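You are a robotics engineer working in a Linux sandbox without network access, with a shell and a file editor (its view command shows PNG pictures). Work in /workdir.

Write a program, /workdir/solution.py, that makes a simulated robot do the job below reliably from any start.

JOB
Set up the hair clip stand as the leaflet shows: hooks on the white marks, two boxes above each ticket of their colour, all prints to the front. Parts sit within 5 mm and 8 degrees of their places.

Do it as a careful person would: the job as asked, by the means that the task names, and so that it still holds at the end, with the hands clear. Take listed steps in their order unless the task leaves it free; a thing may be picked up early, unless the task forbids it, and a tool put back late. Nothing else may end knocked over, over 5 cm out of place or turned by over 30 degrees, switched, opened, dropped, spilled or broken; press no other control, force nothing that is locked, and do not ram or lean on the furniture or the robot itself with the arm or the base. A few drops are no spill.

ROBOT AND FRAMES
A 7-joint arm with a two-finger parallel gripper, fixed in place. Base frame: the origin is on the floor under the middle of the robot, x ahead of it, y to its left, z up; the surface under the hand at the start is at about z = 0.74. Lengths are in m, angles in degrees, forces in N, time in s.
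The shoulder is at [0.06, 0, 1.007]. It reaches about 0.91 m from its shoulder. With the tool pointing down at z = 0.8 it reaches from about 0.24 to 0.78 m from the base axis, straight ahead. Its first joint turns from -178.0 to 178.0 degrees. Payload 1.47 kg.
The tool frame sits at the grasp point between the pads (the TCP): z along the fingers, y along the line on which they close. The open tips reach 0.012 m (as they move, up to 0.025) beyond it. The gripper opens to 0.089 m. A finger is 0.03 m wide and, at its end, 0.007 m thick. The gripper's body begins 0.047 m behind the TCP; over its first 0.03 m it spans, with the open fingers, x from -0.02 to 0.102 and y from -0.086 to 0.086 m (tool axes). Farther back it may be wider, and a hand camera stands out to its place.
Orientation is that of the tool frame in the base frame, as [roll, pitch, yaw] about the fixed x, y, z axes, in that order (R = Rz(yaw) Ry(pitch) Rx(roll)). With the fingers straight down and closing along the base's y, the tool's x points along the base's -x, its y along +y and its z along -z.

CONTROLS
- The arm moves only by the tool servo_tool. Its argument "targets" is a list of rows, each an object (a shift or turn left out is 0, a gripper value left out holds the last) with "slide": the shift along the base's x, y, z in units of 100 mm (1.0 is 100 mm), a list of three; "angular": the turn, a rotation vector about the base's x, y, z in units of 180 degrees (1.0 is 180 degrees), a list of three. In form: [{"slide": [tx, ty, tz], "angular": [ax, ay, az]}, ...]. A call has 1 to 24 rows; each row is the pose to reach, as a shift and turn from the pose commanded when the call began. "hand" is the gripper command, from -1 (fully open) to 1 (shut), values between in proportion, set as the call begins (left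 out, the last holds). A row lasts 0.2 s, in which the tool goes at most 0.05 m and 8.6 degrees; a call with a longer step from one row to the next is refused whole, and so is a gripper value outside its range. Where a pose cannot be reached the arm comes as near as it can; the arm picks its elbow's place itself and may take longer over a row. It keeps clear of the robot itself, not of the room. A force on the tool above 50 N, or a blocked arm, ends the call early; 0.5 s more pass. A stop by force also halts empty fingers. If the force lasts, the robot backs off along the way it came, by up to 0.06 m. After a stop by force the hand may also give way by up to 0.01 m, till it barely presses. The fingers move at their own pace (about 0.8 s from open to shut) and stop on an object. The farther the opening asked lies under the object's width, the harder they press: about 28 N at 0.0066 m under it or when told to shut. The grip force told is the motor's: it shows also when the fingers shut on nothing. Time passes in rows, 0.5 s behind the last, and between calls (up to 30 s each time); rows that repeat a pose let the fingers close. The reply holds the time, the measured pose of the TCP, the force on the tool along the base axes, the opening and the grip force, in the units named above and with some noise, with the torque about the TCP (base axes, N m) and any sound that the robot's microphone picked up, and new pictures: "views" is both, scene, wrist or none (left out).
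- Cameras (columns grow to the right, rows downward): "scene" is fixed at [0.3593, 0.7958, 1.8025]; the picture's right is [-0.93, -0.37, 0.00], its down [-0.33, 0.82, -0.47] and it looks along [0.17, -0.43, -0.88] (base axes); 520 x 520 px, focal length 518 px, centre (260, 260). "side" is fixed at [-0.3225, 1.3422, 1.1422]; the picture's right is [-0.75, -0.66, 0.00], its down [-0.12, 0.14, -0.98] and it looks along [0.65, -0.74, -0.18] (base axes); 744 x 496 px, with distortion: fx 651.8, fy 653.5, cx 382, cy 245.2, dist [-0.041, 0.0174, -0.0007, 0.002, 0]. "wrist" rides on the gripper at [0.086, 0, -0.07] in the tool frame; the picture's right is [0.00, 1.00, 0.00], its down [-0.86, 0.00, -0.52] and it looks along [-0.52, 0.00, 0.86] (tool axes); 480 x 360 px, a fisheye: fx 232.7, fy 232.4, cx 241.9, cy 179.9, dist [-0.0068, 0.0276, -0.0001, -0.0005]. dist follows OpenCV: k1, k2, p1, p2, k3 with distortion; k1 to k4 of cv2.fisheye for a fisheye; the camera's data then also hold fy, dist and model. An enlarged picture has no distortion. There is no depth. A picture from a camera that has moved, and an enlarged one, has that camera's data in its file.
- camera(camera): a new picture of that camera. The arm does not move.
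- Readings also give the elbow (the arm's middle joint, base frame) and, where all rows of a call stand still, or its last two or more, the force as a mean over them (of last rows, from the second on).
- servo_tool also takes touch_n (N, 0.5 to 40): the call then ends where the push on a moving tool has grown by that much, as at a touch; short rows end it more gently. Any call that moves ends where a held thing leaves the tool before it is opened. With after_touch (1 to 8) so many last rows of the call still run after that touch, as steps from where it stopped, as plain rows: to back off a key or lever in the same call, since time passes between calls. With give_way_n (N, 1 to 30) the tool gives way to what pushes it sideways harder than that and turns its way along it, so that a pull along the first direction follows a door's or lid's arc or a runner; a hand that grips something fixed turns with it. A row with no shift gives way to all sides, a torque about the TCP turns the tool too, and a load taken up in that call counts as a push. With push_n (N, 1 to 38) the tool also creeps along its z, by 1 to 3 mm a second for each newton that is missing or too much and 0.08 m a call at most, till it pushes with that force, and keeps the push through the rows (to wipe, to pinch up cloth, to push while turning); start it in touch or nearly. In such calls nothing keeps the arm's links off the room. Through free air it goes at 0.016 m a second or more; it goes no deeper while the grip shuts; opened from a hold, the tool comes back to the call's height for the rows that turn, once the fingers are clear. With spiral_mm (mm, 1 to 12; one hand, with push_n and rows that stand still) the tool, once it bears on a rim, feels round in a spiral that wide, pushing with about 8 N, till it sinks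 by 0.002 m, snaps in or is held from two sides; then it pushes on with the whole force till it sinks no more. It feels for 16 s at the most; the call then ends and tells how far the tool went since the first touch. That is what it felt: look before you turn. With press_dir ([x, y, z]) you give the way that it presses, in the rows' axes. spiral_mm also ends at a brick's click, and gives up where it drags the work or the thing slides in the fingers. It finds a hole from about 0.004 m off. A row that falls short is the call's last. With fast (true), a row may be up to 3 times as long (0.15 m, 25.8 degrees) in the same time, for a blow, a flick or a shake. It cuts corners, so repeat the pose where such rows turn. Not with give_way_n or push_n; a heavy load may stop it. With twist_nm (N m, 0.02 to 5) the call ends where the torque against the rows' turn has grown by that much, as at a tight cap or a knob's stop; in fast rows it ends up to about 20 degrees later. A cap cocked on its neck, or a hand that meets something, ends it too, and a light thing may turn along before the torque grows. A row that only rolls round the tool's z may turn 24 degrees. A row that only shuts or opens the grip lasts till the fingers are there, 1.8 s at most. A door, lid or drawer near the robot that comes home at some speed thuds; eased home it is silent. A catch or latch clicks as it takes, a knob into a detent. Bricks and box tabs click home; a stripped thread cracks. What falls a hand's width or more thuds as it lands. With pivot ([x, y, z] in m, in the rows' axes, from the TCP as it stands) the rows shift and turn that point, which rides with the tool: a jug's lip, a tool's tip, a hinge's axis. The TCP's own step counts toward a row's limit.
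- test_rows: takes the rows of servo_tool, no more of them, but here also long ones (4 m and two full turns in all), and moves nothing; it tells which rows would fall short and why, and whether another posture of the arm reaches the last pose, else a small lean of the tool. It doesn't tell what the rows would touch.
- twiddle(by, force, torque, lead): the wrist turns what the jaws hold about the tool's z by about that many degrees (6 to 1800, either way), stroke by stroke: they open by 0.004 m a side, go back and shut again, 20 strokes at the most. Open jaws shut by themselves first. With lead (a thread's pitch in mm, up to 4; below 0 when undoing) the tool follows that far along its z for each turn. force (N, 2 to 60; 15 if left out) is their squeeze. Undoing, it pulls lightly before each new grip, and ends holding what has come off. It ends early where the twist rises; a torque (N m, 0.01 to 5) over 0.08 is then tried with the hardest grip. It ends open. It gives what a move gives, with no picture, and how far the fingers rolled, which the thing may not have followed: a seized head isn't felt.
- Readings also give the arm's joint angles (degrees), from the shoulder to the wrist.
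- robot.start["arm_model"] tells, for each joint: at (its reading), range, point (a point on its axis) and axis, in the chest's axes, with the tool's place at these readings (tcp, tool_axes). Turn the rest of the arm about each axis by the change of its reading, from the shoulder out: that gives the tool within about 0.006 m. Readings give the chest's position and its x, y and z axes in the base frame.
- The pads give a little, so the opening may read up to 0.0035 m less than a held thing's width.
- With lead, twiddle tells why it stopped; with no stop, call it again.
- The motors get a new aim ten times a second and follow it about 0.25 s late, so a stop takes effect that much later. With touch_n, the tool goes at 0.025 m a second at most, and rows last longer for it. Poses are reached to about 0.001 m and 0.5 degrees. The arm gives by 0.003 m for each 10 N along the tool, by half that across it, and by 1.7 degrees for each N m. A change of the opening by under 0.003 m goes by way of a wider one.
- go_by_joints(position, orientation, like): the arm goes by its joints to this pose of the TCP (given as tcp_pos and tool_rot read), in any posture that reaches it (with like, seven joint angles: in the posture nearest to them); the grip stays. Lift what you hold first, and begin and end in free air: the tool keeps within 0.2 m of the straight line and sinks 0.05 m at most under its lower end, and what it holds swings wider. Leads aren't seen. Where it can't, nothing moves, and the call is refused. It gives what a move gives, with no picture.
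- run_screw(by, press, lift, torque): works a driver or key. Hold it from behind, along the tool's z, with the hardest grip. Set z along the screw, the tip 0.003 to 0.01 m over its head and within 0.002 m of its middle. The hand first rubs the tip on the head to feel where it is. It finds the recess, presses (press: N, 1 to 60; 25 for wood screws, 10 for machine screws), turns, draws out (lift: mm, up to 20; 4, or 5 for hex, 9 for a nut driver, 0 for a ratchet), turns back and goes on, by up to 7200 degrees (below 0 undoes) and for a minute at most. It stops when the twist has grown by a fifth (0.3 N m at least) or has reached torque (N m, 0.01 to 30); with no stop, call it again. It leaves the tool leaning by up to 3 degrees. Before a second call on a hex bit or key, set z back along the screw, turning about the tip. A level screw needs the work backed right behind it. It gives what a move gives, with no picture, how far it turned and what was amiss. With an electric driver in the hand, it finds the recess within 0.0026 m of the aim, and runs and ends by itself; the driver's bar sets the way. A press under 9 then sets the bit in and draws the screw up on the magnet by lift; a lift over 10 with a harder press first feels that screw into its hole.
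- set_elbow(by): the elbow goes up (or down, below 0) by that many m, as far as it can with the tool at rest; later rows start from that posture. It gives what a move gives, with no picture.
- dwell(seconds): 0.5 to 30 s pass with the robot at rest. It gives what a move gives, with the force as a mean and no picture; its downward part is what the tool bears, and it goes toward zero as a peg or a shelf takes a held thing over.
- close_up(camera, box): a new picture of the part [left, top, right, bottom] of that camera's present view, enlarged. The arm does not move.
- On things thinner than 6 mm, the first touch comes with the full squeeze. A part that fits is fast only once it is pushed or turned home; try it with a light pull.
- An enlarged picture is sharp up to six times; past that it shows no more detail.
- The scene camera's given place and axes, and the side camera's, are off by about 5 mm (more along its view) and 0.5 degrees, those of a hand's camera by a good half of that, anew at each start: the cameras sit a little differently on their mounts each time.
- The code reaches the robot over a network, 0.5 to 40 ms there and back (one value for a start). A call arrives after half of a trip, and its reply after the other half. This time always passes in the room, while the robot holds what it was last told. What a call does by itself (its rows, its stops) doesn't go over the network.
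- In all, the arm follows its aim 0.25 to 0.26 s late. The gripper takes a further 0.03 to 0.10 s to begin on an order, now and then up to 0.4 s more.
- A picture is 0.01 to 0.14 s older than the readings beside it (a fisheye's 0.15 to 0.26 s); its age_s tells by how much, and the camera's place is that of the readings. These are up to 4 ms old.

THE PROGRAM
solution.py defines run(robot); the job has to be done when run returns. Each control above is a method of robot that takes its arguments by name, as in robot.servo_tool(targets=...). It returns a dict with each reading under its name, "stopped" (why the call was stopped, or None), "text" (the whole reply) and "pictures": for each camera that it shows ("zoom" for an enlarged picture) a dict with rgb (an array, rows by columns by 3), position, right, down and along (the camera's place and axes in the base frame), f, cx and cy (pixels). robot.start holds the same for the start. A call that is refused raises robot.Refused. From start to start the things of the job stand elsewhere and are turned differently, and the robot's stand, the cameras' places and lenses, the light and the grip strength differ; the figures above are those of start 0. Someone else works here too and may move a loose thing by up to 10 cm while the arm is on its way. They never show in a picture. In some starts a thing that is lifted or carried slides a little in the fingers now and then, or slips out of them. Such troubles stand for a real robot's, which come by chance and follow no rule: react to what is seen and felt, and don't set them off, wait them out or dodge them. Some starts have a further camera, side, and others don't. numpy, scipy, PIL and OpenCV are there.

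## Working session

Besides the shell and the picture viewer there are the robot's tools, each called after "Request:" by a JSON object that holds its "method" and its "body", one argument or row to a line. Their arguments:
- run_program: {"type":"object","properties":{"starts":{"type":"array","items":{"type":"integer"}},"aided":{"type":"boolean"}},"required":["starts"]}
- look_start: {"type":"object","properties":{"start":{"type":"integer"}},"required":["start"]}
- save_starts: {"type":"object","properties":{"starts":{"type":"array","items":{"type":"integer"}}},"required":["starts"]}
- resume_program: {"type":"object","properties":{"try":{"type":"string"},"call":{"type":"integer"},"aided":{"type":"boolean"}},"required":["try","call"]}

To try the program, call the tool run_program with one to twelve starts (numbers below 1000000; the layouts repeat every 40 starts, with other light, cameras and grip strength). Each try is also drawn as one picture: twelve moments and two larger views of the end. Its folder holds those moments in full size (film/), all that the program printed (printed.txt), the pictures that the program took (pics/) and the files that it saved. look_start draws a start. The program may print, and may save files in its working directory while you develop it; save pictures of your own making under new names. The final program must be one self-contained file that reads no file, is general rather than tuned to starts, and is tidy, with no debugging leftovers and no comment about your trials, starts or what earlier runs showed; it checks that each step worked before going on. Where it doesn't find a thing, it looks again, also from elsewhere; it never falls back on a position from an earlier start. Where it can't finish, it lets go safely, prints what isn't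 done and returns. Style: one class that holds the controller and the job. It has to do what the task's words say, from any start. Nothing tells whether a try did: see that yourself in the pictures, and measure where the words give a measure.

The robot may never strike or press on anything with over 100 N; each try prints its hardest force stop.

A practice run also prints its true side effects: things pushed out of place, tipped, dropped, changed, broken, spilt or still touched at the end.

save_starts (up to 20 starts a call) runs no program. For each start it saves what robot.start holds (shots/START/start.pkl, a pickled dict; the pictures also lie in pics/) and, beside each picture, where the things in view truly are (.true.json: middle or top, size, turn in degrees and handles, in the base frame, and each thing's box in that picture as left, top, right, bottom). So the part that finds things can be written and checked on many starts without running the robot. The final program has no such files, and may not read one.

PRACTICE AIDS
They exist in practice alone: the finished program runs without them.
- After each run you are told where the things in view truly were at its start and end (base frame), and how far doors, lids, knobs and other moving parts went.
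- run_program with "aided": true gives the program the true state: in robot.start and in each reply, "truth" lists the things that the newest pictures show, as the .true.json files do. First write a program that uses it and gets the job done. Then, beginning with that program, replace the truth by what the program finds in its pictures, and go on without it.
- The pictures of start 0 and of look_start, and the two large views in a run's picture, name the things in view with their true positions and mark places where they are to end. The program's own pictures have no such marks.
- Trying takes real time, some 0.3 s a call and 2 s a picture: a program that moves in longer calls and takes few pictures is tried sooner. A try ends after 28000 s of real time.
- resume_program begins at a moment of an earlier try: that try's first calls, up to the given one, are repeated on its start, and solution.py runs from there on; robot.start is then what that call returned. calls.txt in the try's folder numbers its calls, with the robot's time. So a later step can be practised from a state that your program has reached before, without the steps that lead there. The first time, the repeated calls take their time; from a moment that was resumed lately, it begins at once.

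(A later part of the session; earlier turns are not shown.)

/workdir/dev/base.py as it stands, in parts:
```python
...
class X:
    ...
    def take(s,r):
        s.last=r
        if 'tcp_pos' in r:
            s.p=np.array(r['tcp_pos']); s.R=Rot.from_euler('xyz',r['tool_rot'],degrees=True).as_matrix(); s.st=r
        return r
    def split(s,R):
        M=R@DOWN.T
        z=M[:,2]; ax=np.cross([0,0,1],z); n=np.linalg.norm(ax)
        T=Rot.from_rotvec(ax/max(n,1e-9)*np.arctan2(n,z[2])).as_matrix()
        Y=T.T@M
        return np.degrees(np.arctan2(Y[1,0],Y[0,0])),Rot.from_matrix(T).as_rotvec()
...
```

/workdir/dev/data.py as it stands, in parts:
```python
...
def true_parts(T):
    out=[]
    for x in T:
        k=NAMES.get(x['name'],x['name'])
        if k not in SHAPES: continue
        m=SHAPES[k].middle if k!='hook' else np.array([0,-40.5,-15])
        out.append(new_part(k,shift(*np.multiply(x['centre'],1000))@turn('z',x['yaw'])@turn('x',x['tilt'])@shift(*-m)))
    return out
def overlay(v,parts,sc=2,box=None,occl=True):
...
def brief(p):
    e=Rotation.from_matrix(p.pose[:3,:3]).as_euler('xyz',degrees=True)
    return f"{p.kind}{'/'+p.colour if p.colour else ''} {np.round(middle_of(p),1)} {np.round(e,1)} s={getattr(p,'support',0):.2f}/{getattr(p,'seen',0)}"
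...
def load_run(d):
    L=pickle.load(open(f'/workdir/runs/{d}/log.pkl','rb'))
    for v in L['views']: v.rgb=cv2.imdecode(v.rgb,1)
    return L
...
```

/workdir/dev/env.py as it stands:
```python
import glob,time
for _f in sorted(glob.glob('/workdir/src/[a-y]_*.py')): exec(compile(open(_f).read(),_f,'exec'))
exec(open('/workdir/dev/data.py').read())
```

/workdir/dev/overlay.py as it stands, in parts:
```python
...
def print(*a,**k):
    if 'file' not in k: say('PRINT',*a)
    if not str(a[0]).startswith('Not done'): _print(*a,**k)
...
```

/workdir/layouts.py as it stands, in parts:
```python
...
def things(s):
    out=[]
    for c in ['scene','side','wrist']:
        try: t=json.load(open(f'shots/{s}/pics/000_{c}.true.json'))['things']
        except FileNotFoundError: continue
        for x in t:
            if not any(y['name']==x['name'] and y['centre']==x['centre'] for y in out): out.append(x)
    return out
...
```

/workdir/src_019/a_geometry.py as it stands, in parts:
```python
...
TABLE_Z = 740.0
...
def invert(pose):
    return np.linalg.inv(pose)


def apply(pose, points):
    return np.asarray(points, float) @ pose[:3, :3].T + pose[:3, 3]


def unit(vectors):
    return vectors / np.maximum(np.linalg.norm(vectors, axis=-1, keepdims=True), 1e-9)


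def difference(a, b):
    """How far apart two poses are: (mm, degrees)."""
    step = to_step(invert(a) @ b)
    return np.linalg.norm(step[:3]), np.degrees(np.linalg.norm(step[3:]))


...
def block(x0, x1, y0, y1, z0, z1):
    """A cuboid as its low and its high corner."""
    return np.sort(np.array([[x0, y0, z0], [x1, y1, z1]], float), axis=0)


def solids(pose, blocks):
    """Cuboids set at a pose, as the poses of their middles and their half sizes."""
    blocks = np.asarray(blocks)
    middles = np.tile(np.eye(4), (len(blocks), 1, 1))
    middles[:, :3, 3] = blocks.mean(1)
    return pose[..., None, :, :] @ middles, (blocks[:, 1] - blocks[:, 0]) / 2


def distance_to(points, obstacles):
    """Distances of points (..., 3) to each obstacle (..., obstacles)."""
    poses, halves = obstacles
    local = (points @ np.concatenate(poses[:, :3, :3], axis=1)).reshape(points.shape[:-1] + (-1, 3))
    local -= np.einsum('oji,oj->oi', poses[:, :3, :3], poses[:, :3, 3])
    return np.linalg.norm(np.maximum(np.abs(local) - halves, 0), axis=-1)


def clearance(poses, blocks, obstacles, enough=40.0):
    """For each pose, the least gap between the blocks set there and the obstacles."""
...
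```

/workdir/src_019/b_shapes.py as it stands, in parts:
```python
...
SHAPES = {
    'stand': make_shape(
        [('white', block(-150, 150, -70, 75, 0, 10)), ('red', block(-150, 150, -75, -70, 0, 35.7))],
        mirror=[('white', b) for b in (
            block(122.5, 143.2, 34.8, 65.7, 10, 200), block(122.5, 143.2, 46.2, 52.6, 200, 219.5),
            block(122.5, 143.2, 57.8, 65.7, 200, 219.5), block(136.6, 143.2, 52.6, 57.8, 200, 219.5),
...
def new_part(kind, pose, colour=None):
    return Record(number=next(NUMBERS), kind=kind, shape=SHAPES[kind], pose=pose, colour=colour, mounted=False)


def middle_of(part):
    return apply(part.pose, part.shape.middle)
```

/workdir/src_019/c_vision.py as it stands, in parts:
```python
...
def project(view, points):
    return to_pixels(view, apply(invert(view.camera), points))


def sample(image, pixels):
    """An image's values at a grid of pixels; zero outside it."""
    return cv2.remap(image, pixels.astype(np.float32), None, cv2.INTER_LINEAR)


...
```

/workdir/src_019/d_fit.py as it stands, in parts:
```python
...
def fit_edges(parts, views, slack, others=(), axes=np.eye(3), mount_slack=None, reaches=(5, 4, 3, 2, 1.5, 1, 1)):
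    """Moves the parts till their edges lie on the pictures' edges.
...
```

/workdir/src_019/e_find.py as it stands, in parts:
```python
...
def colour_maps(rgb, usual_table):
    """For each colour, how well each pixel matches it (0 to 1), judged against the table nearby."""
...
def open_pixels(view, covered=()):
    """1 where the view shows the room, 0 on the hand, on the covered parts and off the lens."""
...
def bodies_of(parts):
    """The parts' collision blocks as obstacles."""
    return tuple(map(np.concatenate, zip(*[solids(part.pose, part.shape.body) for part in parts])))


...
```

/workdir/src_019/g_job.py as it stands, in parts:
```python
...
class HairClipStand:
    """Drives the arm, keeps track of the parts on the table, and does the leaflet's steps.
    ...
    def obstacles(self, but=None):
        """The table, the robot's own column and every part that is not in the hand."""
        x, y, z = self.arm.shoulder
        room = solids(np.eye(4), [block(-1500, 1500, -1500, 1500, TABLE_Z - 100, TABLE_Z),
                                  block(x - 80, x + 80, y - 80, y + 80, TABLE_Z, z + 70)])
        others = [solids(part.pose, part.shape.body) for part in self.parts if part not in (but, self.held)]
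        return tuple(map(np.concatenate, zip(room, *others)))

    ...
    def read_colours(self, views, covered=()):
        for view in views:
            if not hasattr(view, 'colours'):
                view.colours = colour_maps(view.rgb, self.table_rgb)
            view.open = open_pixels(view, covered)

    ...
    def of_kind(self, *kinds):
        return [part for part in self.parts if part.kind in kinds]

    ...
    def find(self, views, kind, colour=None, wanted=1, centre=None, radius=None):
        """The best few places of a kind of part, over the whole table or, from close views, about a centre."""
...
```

```bash
cd /workdir; cat > src/e_fallen.py <<'E'
# ---------------------------------------------------------------- finding what has fallen

def metal_map(view):
    """How much each pixel looks like a small grey thing, lighter or darker than what is round it."""
    sharp, ground = (np.log(image + np.float32(8)) for image in (view.rgb, cv2.medianBlur(view.rgb, 35)))
    contrast = np.clip(np.linalg.norm(sharp - ground, axis=2) / 0.15 - 0.6, 0, 1)
    return cv2.dilate(contrast * (view.colours['white'] + view.colours['black']), np.ones((3, 3)))


def hull(views, colour, grid, obstacles):
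    """For a grid of points, how well each fits being in, and being out of, a thing of that colour."""
    rows = grid.reshape(len(grid), -1, 3)
    total, count, least = np.zeros((3, *rows.shape[:2]), np.float32) + np.float32([0, 0, 1])[:, None, None]
    for view in views:
        pixels = project(view, rows)
        visible = sample(view.open, pixels)
        shown = visible * sample(metal_map(view) if colour == 'metal' else view.colours[colour], pixels)
        total, count, least = total + shown, count + visible, np.minimum(least, shown + 1 - visible)
    least *= count > 1.5
    within = (total / np.maximum(count, 3)) ** 2 + 0.5 * least
    likely = within > 0.2
    within[likely] = np.where(distance_to(rows[likely], obstacles).min(-1) > 0, within[likely], -0.5)
    return within.reshape(grid.shape[:3]), -least.reshape(grid.shape[:3])


def shell(shape, random, count=70):
    """Points just in, and points a little out of, a shape's edges."""
    chosen = random.choice(np.nonzero(~shape.on_face)[0], count)
    points, ways = shape.points[chosen], unit(random.normal(size=(count, 60, 3)))
    room = distance_to(points[:, None] + 6 * ways, solids(np.eye(4), shape.body)).min(-1)
    outward = ways[np.arange(count), room.argmax(1)]
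    return points - 2.5 * outward * (shape.radii[chosen] == 0)[:, None], points + 6 * outward


def tumbled(views, kind, colour, centre, radius, obstacles, count=16):
    """Likely poses of a part that may lie any way up: random poses climb toward its colour's hull."""
    shape, random, step = SHAPES[kind], np.random.default_rng(0), 3 if kind == 'hook' else 4
    low, high = np.r_[centre[:2] - radius, TABLE_Z - 2 * step], np.r_[centre[:2] + radius, TABLE_Z + 200]
    grid = np.stack(np.meshgrid(*(np.arange(a, b, step) for a, b in zip(low, high)), indexing='ij'), -1)
    within, without = hull(views, colour or HUES[kind], grid, obstacles)
    inner, outer = shell(shape, random)

    def scores(poses):
        total = 0
        for volume, points in ((within, inner), (without, outer)):
            cells = (poses[:, :3, :3] @ points.T + poses[:, :3, 3:] - low[:, None]) / step + 0.5
            total += volume.take(np.ravel_multi_index(cells.astype(int).transpose(1, 0, 2), volume.shape, 'clip'))
        return total.mean(1)

    def about(pivots, shifts, turns):
        poses = np.tile(np.eye(4), (len(pivots), 1, 1))
        poses[:, :3, :3] = turns.as_matrix()
        poses[:, :3, 3] = pivots + shifts - turns.apply(pivots)
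        return poses

    weights = np.maximum(within.ravel().astype(float), 1e-3) ** 6
    seeds, pivots = grid.reshape(-1, 3)[random.choice(len(weights), 20000, p=weights / weights.sum())], None
    pivots = random.choice(inner, len(seeds))
    poses = about(pivots, seeds - pivots, Rotation.from_quat(random.normal(size=(len(seeds), 4))))
    best, spread = scores(poses), inner.var(0)
    levers = np.sqrt(spread.sum() - spread)
    for size in np.geomspace(10, 1.2, 130):
        keep = np.argsort(-best)[:max(600, int(0.9 * len(best)))]
        poses, best = poses[keep], best[keep]
        noise = size * random.normal(size=(2, len(poses), 3)) * (random.random((2, len(poses), 3)) < 0.5)
        trials = poses @ about(random.choice(inner, len(poses)), noise[0], Rotation.from_rotvec(noise[1] / levers))
        merits = scores(trials)
        poses[merits > best], best = trials[merits > best], np.maximum(merits, best)
    parts, places = [], poses[:, :3, :3] @ inner.T + poses[:, :3, 3:]
    while len(parts) < count and best.max() > 0.15:
        i = best.argmax()
        parts.append(new_part(kind, poses[i], colour))
        parts[-1].score = best[i]
        best[np.linalg.norm(places - places[i], axis=1).mean(1) < 7] = 0
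    return parts


HUES = {'bar': 'black', 'hook': 'metal', 'sign': 'sign'}


E
cat > dev/t_fallen.py <<'E'
exec(open('/workdir/dev/env.py').read())
def known_of(e): 
    P=[new_part(*p[:3]) for p in e[3]]
    for p,q in zip(P,e[3]): p.mounted=q[3] if len(q)>3 else False
    return P
def obst(P):
    room=solids(np.eye(4),[block(-1500,1500,-1500,1500,TABLE_Z-100,TABLE_Z)])
    p,h=map(np.concatenate,zip(room,bodies_of(P))); return p,np.maximum(h-1.5,0.5)
def trial(L,ns,P,kind,colour,centre,radius=200,show=False):
    V=[L['views'][n] for n in ns]
    for v in V:
        v.colours=colour_maps(v.rgb,L['table_rgb']); v.open=open_pixels(v,[p for p in P if p.kind in (kind,'leaflet')])
    t=time.time(); C=tumbled(V,kind,colour,np.array(centre,float),radius,obst(P)); t1=time.time()
    for p in C: fit_edges([p],V,[5,5,5,8,8,8],P)
    C.sort(key=lambda p:-p.support-0.3*p.score)
    print(kind,f'{t1-t:.1f}s {time.time()-t1:.1f}s',len(C))
    for p in C[:4]: print('   ',brief(p),f'c={p.score:.2f}')
    if show: cv2.imwrite('v/a.png',np.vstack([np.hstack([overlay(v,C[:1],1) for v in V]),np.hstack([cv2.cvtColor((255*np.clip(v.open*(metal_map(v) if kind=='hook' else v.colours[colour or HUES[kind]]),0,1)).astype(np.uint8),cv2.COLOR_GRAY2BGR) for v in V])]))
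    return C
E
cat > /tmp/a.py <<'E'
exec(open('/workdir/dev/t_fallen.py').read())
L=load_run('018_start25')
e=[e for e in L['log'] if e[0]=='find' and e[1][0]>21][0]; print(e[1],[p[0] for p in e[3]])
trial(L,e[1],[p for p in known_of(e) if p.kind!='bar'],'bar',None,[550,307,740])
L=load_run('017_start12')
e=[e for e in L['log'] if e[0]=='find' and e[1][0]==52][0]; print(e[1],[p[0] for p in e[3]])
P=[new_part(*p) for p in L['parts']]
P=[p for p in P if p.kind!='hook' or p.pose[2,3]>850]
trial(L,e[1],P,'hook',None,[372,418,740],show=True)
E
python3 /tmp/a.py
```

```text
[26, 27, 28] ['stand', 'leaflet', 'sign', 'sign holder', 'bar holder', 'carton', 'box', 'box', 'box', 'box', 'box', 'box', 'hook holder', 'hook', 'hook', 'hook']
bar 1.0s 0.5s 16
    bar [236.8 168.8 908.6] [-109.6   -0.6  176.6] s=0.47/89 c=0.52
    bar [392.5 -28.5 879.9] [ 20.3   0.4 -90.3] s=0.42/183 c=0.66
    bar [278.4 174.9 916. ] [ 66.6  -0.1 177.6] s=0.44/159 c=0.54
    bar [392.5  25.  880.8] [  8.6  -0.2 -88.3] s=0.41/303 c=0.57
[52, 53, 54] ['stand', 'leaflet', 'sign', 'sign holder', 'bar holder', 'bar', 'carton', 'box', 'box', 'box', 'box', 'box', 'box', 'hook', 'hook']
hook 1.2s 0.6s 16
    hook [381.4 420.9 766.3] [41.8 -1.6  7.7] s=0.70/294 c=0.81
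    hook [379.2 418.6 768.5] [38.5 -9.6  1.2] s=0.66/305 c=0.94
    hook [381.2 418.  768.4] [ 143.3    1.1 -172.8] s=0.60/344 c=0.79
    hook [373.1 480.2 819.7] [ -41.9    0.1 -173.5] s=0.59/279 c=0.76
```

```bash
cd /workdir; cat > /tmp/a.py <<'E'
exec(open('/workdir/dev/t_fallen.py').read())
L=load_run('018_start25')
e=[e for e in L['log'] if e[0]=='find' and e[1][0]>21][0]
trial(L,e[1],[p for p in known_of(e) if p.kind!='bar'],'bar',None,[550,307,740],show=True)
a=cv2.imread('v/a.png')
L=load_run('017_start12')
e=[e for e in L['log'] if e[0]=='find' and e[1][0]==52][0]
P=[new_part(*p) for p in L['parts']]
P=[p for p in P if p.kind!='hook' or p.pose[2,3]>850]
trial(L,e[1],P,'hook',None,[372,418,740],show=True)
cv2.imwrite('v/a.png',np.vstack([a,cv2.imread('v/a.png')]))
E
python3 /tmp/a.py >/dev/null
```

```text
(no output)
```

View /workdir/v/a.png

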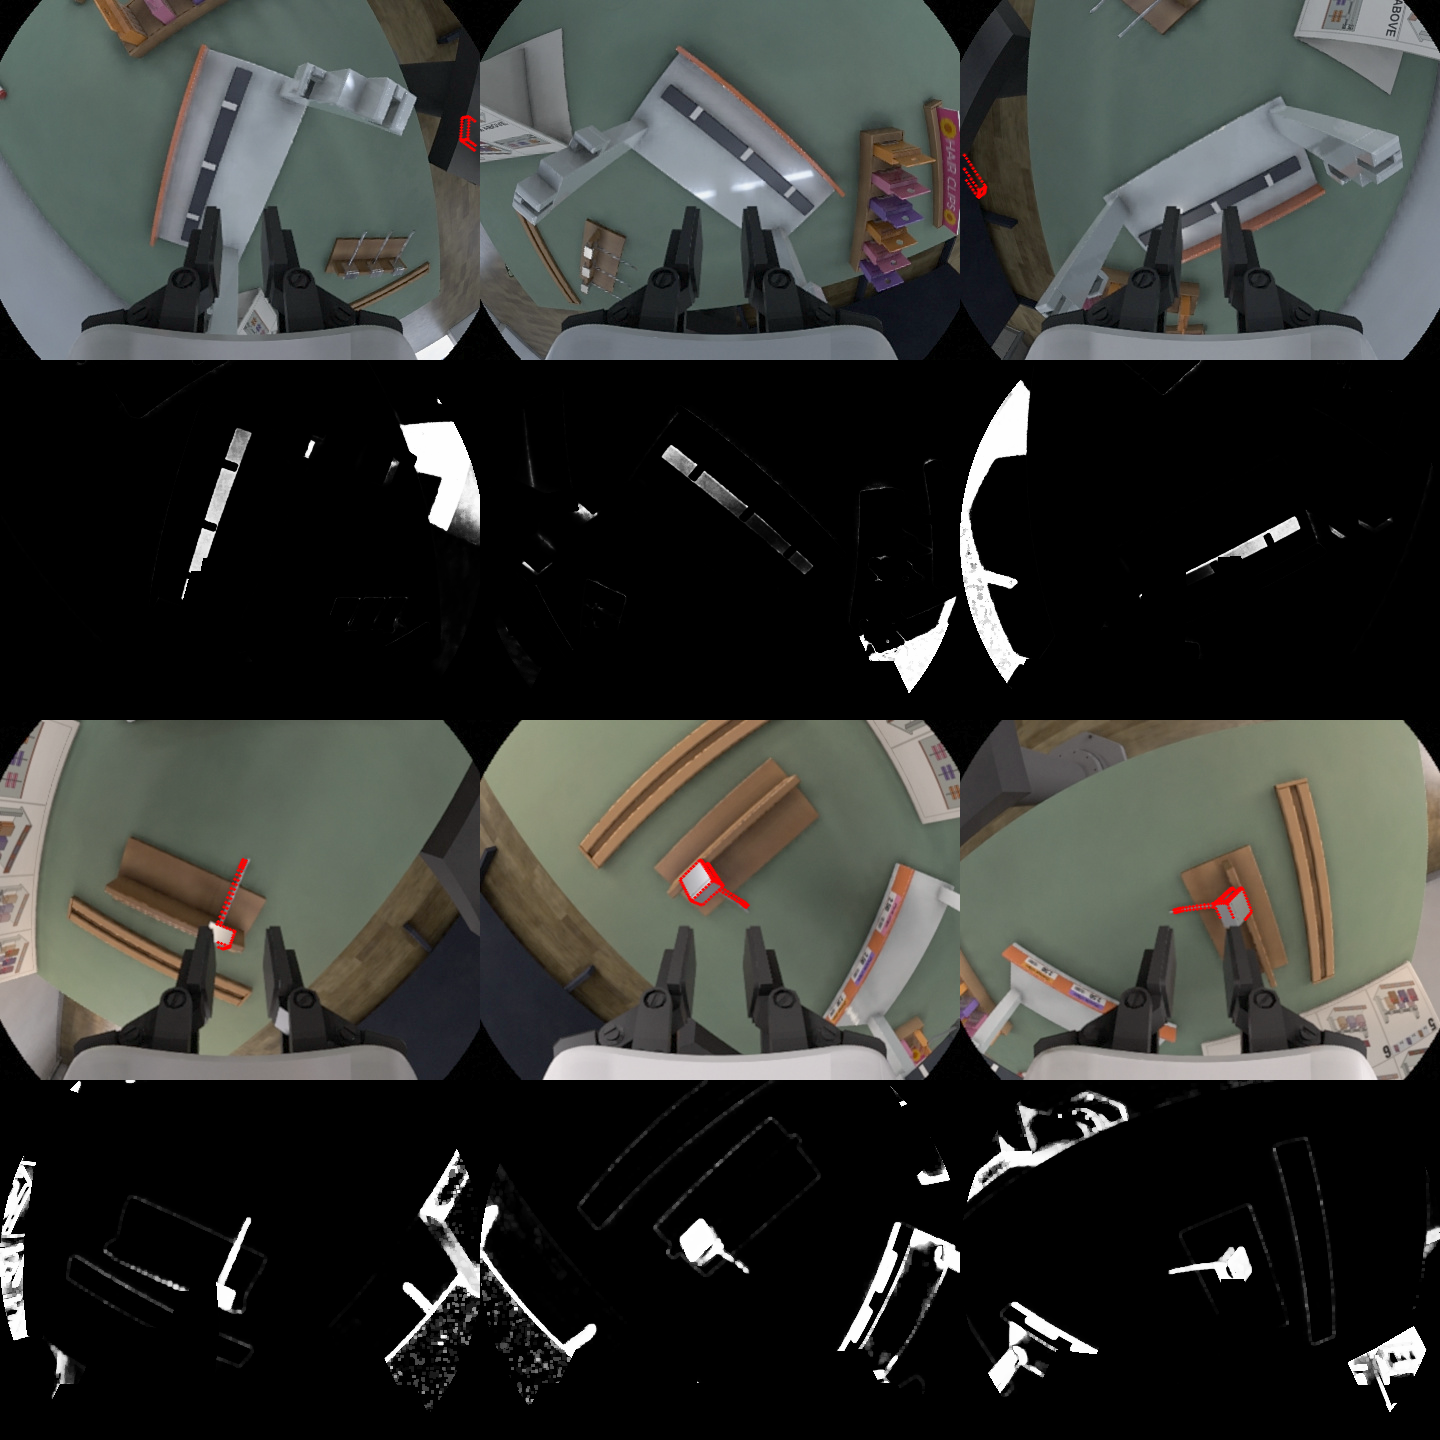

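```bash
cd /workdir; cat > /tmp/a.py <<'E'
exec(open('/workdir/dev/t_fallen.py').read())
for d in sorted(glob.glob('runs/01[789]_start*')):
    try: L=load_run(d[5:])
    except Exception: continue
    es=[e for e in L['log'] if e[0]=='fit' and len(e[1])==3 and e[2][0][0]=='sign']
    if not es: continue
    e=es[0]; V=[L['views'][n] for n in e[1]]
    J=HairClipStand.__new__(HairClipStand); J.table=L['table']; J.table_rgb=L['table_rgb']; J.arm=L['arm']; J.held=None
    J.parts=[new_part(*p) for p in e[3]]
    J.read_colours(V,J.of_kind('stand','leaflet'))
    tr=[p for p in true_parts(things(int(d.split('start')[1])%40)) if p.kind=='sign'][0]
    f=J.find(V,'sign',centre=e[2][0][1][:3,3],radius=160)
    print(d,'old',apply(invert(tr.pose),e[2][0][1][:3,3]),[(apply(invert(tr.pose),p.pose[:3,3]),round(p.support,2),round(float(p.score),2)) for p in f])
E
python3 /tmp/a.py; grep -h -A1 "fit sign.*v \[[0-9]*, [0-9]*, [0-9]*\]" runs/019_start{0,2,4,13}/trace.txt | grep "fit sign" | cut -c1-200; grep -h -A12 "grip 4.0\|grip 3.9\|grip 4.1" runs/019_start{0,2,4,13}/trace.txt | grep "slide\|stopped" | cut -c1-200
```

```text
runs/017_start24 old [ 0.17  0.6  -0.29] [(array([ 0.21,  0.85, -0.42]), np.float64(0.98), 0.82)]
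runs/019_start0 old [-0.56 -0.51  0.23] [(array([-0.63, -0.67,  0.25]), np.float64(0.99), 0.77)]
runs/019_start13 old [-0.36 -0.57 -0.58] [(array([-0.27, -0.1 , -0.74]), np.float64(0.88), 0.84)]
runs/019_start2 old [ 1.12  0.34 -0.42] [(array([ 1.11,  0.71, -0.42]), np.float64(0.97), 0.79)]
runs/019_start4 old [ 0.42 -0.59 -0.54] [(array([ 0.49, -0.82, -0.63]), np.float64(0.91), 0.83)]
runs/019_start5 old [-37.77  -0.36  -0.11] [(array([0.28, 0.04, 0.04]), np.float64(0.96), 0.82)]
[499]   fit sign [ 517.4 -243.3  775.2] [   0.1    0.  -165.9] s=0.99/174 d [ 0.4 -0.4  1. ] [-0.   0.   0.2] v [118, 119, 120] ERR [-0.6 -0.5  0.2] y-166 t0
[504]   fit sign [ 515.8 -244.1  775.2] [   0.1    0.  -166. ] s=1.00/86 d [ 1.7  0.4 -0. ] [ 0. -0. -0.] v [121, 122] ERR [ 1.2 -0.2  0.2] y-166 t0
[504]   fit sign [ 517.4 -243.6  775.7] [   0.   -0. -166.] s=1.00/260 d [-1.6 -0.1  0.5] [-0.  -0.1  0. ] v [121, 122, 118] ERR [-0.4 -0.3  0.7] y-166 t0
[605]   fit sign [ 131.1 -567.2  774.6] [ -0.1  -0.1 118.5] s=0.97/194 d [-0.3 -0.2  0.4] [ 0.  -0.   0.2] v [140, 141, 142] ERR [ 1.1  0.4 -0.4] y119 t0
[610]   fit sign [ 129.  -564.9  774.6] [ -0.1  -0.1 118.5] s=1.00/86 d [ 3.1  0.7 -0. ] [ 0. -0. -0.] v [143, 144] ERR [ 4.1  1.1 -0.4] y119 t0
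[610]   fit sign [ 130.8 -567.7  775. ] [ -0.1  -0.1 118.5] s=0.92/280 d [-3.2 -0.2  0.5] [ 0.  -0.1 -0. ] v [143, 144, 140] ERR [0.9 0.9 0. ] y119 t0
[570]   fit sign [ 443.8 -173.4  774.5] [ -0.1  -0.  160.1] s=0.91/198 d [-0.   0.5 -1.2] [-0.  -0.  -0.1] v [138, 139, 140] ERR [ 0.4 -0.5 -0.5] y160 t0
[575]   fit sign [ 442.2 -173.4  774.5] [ -0.1  -0.  160. ] s=1.00/91 d [1.5 0.6 0. ] [-0.  0. -0.] v [141, 142] ERR [ 1.9  0.  -0.5] y160 t0
[575]   fit sign [ 443.7 -173.7  774.4] [ -0.1  -0.1 160. ] s=0.97/291 d [-1.5 -0.2 -0.1] [-0.  -0.1 -0. ] v [141, 142, 138] ERR [ 0.4 -0.1 -0.6] y160 t0
[515]   fit sign [ 448.6 -223.6  774.4] [ -0.1  -0.1 160.1] s=0.89/192 d [-0.4  0.6 -1.7] [ 0.  -0.1 -0.1] v [118, 119, 120] ERR [-0.4 -0.5 -0.6] y160 t0
[520]   fit sign [ 447.1 -223.6  774.4] [ -0.1  -0.1 160. ] s=1.00/92 d [ 1.4  0.5 -0. ] [-0.  0. -0.] v [121, 122] ERR [ 1.  -0.  -0.6] y160 t0
[520]   fit sign [ 448.5 -224.   774.5] [ -0.1  -0.2 160. ] s=0.94/282 d [-1.4 -0.1  0. ] [-0.  -0.1 -0. ] v [121, 122, 118] ERR [-0.5 -0.2 -0.5] y160 t0
[519]   slide free end-goal [-0.7  0.1  1.9] F [-0.2 -0.3  2.4] T [-0.04  0.15  0.01]
[627]   slide free end-goal [ 0.5 -0.6  1. ] F [-0.3 -4.5  0. ] T [-0.07 -0.09  0.03]
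[591]   slide free end-goal [-0.4 -0.5  1.3] F [1.4 1.3 2.4] T [0.05 0.07 0.01]
```

```bash
cd /workdir; cat > src/e_fallen.py <<'E'
# ---------------------------------------------------------------- finding what has fallen

def grey_map(view, size, darker=False):
    """How much each pixel looks like a grey thing, smaller than the size, that stands out from its ground."""
    sharp, ground = (np.log(image + np.float32(8)) for image in (view.rgb, cv2.medianBlur(view.rgb, size)))
    contrast = (ground - sharp).mean(2) / 0.25 if darker else np.linalg.norm(sharp - ground, axis=2) / 0.15
    return np.clip(contrast - 0.6, 0, 1) * (view.colours['white'] + view.colours['black'])


def part_map(view, kind, colour):
    """How much each pixel looks like a part of this kind."""
    if kind == 'hook':
        return cv2.dilate(grey_map(view, 35), np.ones((3, 3)))
    found = np.maximum(grey_map(view, 81, True), view.colours['black']) if kind == 'bar' else view.colours[colour or kind]
    return cv2.morphologyEx(found, cv2.MORPH_CLOSE, np.ones((9, 9)))


def over_table(view, corners):
    """1 where a view looks toward the table, 0 where it looks past it."""
    rim = np.concatenate([np.linspace(a, b, 30) for a, b in zip(corners, np.roll(corners, -1, axis=0))])
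    pixels = project(view, np.c_[rim, np.full(len(rim), TABLE_Z)])
    return cv2.fillPoly(np.zeros(view.rgb.shape[:2], np.float32), [pixels.astype(np.int32)], 1)


def hull(views, kind, colour, grid, table, obstacles):
    """For a grid of points, how well each fits being in, and being out of, a part of this kind."""
    rows, total, count, least = grid.reshape(len(grid), -1, 3), 0, 0, 1
    for view in views:
        pixels = project(view, rows)
        visible = sample(open_pixels(view) * over_table(view, table), pixels)
        shown = visible * sample(part_map(view, kind, colour), pixels)
        total, count, least = total + shown, count + visible, np.minimum(least, shown + 1 - visible)
    least *= count > 1.5
    within = (total / np.maximum(count, 0.8 * len(views))) ** 2 + 0.5 * least
    likely = within > 0.15
    gaps = distance_to(rows[likely], obstacles).min(-1)
    within[likely] = np.where(gaps > 0, within[likely] * np.clip(2 - gaps / 50, 0, 1), -0.5)
    return [np.pad(volume.reshape(grid.shape[:3]), 1) for volume in (within, -least)]


def shell(shape, random, count=70):
    """Points just in, and points a little out of, a shape's edges."""
    chosen = random.choice(np.nonzero(~shape.on_face)[0], count)
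    points, ways = shape.points[chosen], unit(random.normal(size=(count, 60, 3)))
    room = distance_to(points[:, None] + 6 * ways, solids(np.eye(4), shape.body)).min(-1)
    outward = ways[np.arange(count), room.argmax(1)]
    return points - 2.5 * outward * (shape.radii[chosen] == 0)[:, None], points + 6 * outward


def turned_about(pivots, turns, shifts):
    poses = np.tile(np.eye(4), (len(pivots), 1, 1))
    poses[:, :3, :3], poses[:, :3, 3] = turns.as_matrix(), pivots + shifts - turns.apply(pivots)
    return poses


def crowding(places, scores):
    """For each place, how many better ones lie in the same small cell."""
    cells = (places // 30) @ [1, 1e3, 1e6]
    order = np.lexsort((-scores, cells))
    ranks = np.empty(len(order))
    ranks[order] = np.arange(len(order)) - np.searchsorted(cells[order], cells[order])
    return ranks


def tumbled(views, kind, colour, centre, table, obstacles, count=24):
    """Likely poses of a part that may lie any way up: many random poses climb toward its hull."""
    shape, random = SHAPES[kind], np.random.default_rng(0)
    step, radius = {'hook': (3, 190), 'box': (4, 230)}.get(kind, (4, 280))
    low, high = np.r_[centre[:2] - radius, TABLE_Z - 2 * step], np.r_[centre[:2] + radius, TABLE_Z + 200]
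    grid = np.stack(np.meshgrid(*(np.arange(a, b, step) for a, b in zip(low, high)), indexing='ij'), -1)
    cores = obstacles[0], np.maximum(obstacles[1] - 1, 0.5)
    within, without = hull(views, kind, colour, grid, table, cores)
    inner, outer = shell(shape, random)

    def scores(poses):
        total = 0
        for volume, points in ((within, inner), (without, outer)):
            cells = (poses[:, :3, :3] @ points.T + poses[:, :3, 3:] - low[:, None]) / step + 1.5
            total += volume.take(np.ravel_multi_index(cells.astype(int).transpose(1, 0, 2), volume.shape, 'clip'))
        return total.mean(1)

    weights = np.maximum(within[1:-1, 1:-1, 1:-1].ravel().astype(float), 1e-3) ** 5
    seeds = grid.reshape(-1, 3)[random.choice(len(weights), 20000, p=weights / weights.sum())]
    pivots = random.choice(inner, len(seeds))
    poses = turned_about(pivots, Rotation.from_quat(random.normal(size=(len(seeds), 4))), seeds - pivots)
    best, levers = scores(poses), np.sqrt(inner.var(0).sum() - inner.var(0))
    for size in np.geomspace(10, 1.2, 150):
        ranks = crowding(poses[:, :3, :3] @ shape.middle + poses[:, :3, 3], best)
        keep = np.argsort(0.002 * ranks - best)[:max(1500, int(0.92 * len(best)))]
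        poses, best = poses[keep], best[keep]
        shifts, turns = size * random.normal(size=(2, len(poses), 3)) * (random.random((2, len(poses), 3)) < 0.5)
        trials = poses @ turned_about(random.choice(inner, len(poses)), Rotation.from_rotvec(turns / levers), shifts)
        merits = scores(trials)
        poses[merits > best], best = trials[merits > best], np.maximum(merits, best)
    parts, places = [], poses[:, :3, :3] @ inner.T + poses[:, :3, 3:]
    best[np.abs(clearance(poses, shape.body, obstacles, 12)) > 9] = 0
    merits = best.copy()
    while len(parts) < count and merits.max() > 0.15:
        i = merits.argmax()
        parts.append(new_part(kind, poses[i], colour))
        parts[-1].score = best[i]
        distances = np.linalg.norm(places - places[i], axis=1).mean(1)
        merits *= np.select([distances < 7, distances < 40], [0, 0.95], 1)
    return parts


E
cat > dev/t_fallen.py <<'E'
exec(open('/workdir/dev/env.py').read())
def known_of(e): 
    P=[new_part(*p[:3]) for p in e[3]]
    for p,q in zip(P,e[3]): p.mounted=q[3] if len(q)>3 else False
    return P
def obst(P):
    room=solids(np.eye(4),[block(-1500,1500,-1500,1500,TABLE_Z-100,TABLE_Z)])
    return tuple(map(np.concatenate,zip(room,bodies_of(P))))
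def trial(L,ns,P,kind,colour,centre,show=False,top=3,truth=None):
    V=[L['views'][n] for n in ns]
    for v in V: v.colours=colour_maps(v.rgb,L['table_rgb'])
    t=time.time(); C=tumbled(V,kind,colour,np.array(centre,float),L['table'],obst(P)); t1=time.time()
    for p in C: fit_edges([p],V,[5,5,5,8,8,8],P); p.gap=clearance([p.pose],p.shape.body,obst(P))[0]
    C.sort(key=lambda p:-p.support-0.15*p.score+(abs(p.gap)>5))
    if top: print(kind,f'{t1-t:.1f}s {time.time()-t1:.1f}s',len(C))
    for p in C[:top]: print('   ',brief(p),f'c={p.score:.2f} gap {p.gap:.1f}', '' if truth is None else np.round(difference(truth,p.pose),1))
    if show: cv2.imwrite('v/a.png',np.vstack([np.hstack([overlay(v,C[:1],1) for v in V[-4:]]),np.hstack([cv2.cvtColor((255*np.clip(open_pixels(v)*over_table(v,L['table'])*part_map(v,kind,colour),0,1)).astype(np.uint8),cv2.COLOR_GRAY2BGR) for v in V[-4:]])]))
    return C
E
cat > /tmp/a.py <<'E'
exec(open('/workdir/dev/t_fallen.py').read())
L=load_run('018_start25')
e=[e for e in L['log'] if e[0]=='find' and e[1][0]>21][0]
trial(L,e[1],[p for p in known_of(e) if p.kind!='bar'],'bar',None,[550,307,740])
L=load_run('017_start12')
e=[e for e in L['log'] if e[0]=='find' and e[1][0]==52][0]
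P=[new_part(*p) for p in L['parts']]
P=[p for p in P if p.kind!='hook' or p.pose[2,3]>850]
trial(L,e[1],P,'hook',None,[372,418,740])
# positives and negatives from the nominal stock-taking
for d in ('019_start0','019_start1','019_start4','019_start5','019_start13'):
    L=load_run(d); es=[e for e in L['log'] if e[0]=='find' and len(e[1])==3 and e[1][0]<18]
    allp=known_of(es[-1])+[new_part(*p) for p in es[-1][2]]
    for kind in ('hook','box'):
        e=[e for e in es if e[2] and e[2][0][0]==kind][0]
        tgt=[p for p in allp if p.kind==kind][-1]
        for P in ([p for p in allp if p is not tgt],allp):
            C=trial(L,e[1],P,kind,tgt.colour,middle_of(tgt),top=0)
            print(d,kind,'pos' if len(P)<len(allp) else 'neg',[(f'{p.support:.2f} c{p.score:.2f} g{p.gap:.1f}',np.round(difference(tgt.pose,p.pose))) for p in C[:2]])
E
time python3 /tmp/a.py
```

```text
bar 2.1s 1.5s 24
    bar [586.8 300.  754.5] [-93.4  -0.1 -97.4] s=0.93/634 c=0.87 gap -0.3 
    bar [587.8 308.2 754.5] [-86.3   0.5  82.6] s=0.85/623 c=0.84 gap -1.5 
    bar [585.8 291.9 754.2] [-92.9   0.  -97.4] s=0.82/664 c=0.88 gap -0.8 
hook 2.0s 0.9s 24
    hook [380.1 418.4 768.3] [37.7  0.4  6.9] s=0.81/292 c=0.98 gap -5.0 
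    hook [378.3 418.  767.6] [ 39.2 -22.5  -6.7] s=0.62/309 c=0.99 gap -4.8 
    hook [376.5 479.8 820.6] [ -43.7   -3.8 -176.7] s=0.61/278 c=0.85 gap -1.0 
019_start0 hook pos [('0.88 c0.85 g-4.0', array([120.,  46.])), ('0.80 c0.87 g-4.0', array([73., 46.]))]
019_start0 hook neg [('0.88 c0.80 g-4.0', array([120.,  46.])), ('0.81 c0.82 g-4.0', array([73., 46.]))]
019_start0 box pos [('0.61 c0.70 g1.4', array([133., 177.])), ('0.53 c0.69 g2.4', array([126., 175.]))]
019_start0 box neg [('0.33 c0.39 g-4.6', array([211., 176.])), ('0.52 c0.33 g-11.9', array([120.,  95.]))]
019_start1 hook pos [('0.90 c0.74 g-4.1', array([55.,  0.])), ('0.83 c1.08 g-0.1', array([0., 0.]))]
019_start1 hook neg [('0.87 c0.81 g-4.0', array([55.,  2.])), ('0.83 c1.03 g-4.0', array([0., 0.]))]
019_start1 box pos [('0.55 c0.64 g-3.1', array([131., 177.])), ('0.53 c0.72 g2.6', array([132., 171.]))]
019_start1 box neg [('0.31 c0.30 g-1.3', array([218., 173.])), ('0.20 c0.29 g-4.2', array([139., 177.]))]
019_start4 hook pos [('0.85 c0.76 g-4.0', array([122., 141.])), ('0.85 c0.70 g-4.1', array([122., 141.]))]
019_start4 hook neg [('0.84 c0.76 g-4.0', array([122., 141.])), ('0.56 c0.73 g-4.8', array([122.,  40.]))]
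019_start4 box pos [('0.47 c0.54 g0.7', array([131., 176.])), ('0.46 c0.56 g1.5', array([132., 177.]))]
019_start4 box neg [('0.48 c0.38 g-10.6', array([210., 175.])), ('0.48 c0.33 g-8.6', array([143., 131.]))]
019_start5 hook pos [('0.81 c0.91 g-0.2', array([0., 0.])), ('0.76 c1.02 g-3.1', array([ 5., 12.]))]
019_start5 hook neg [('0.81 c0.85 g-4.0', array([0., 0.])), ('0.81 c0.80 g-4.1', array([121.,  81.]))]
019_start5 box pos [('0.51 c0.67 g-1.5', array([129., 163.])), ('0.50 c0.65 g4.6', array([ 90., 180.]))]
019_start5 box neg [('0.38 c0.35 g-4.5', array([217., 176.])), ('0.45 c0.35 g-9.3', array([127., 172.]))]
019_start13 hook pos [('0.76 c1.01 g-0.7', array([0., 0.])), ('0.78 c0.81 g-4.0', array([55.,  1.]))]
019_start13 hook neg [('0.83 c0.70 g-4.0', array([55.,  1.])), ('0.84 c0.60 g-4.1', array([110.,   2.]))]
019_start13 box pos [('0.57 c0.67 g-0.5', array([131., 172.])), ('0.50 c0.67 g-4.1', array([130., 164.]))]
019_start13 box neg [('0.43 c0.38 g-1.6', array([172., 179.])), ('0.35 c0.38 g-2.2', array([128.,  94.]))]
real	1m5.433s
user	1m4.465s
sys	0m3.836s
```

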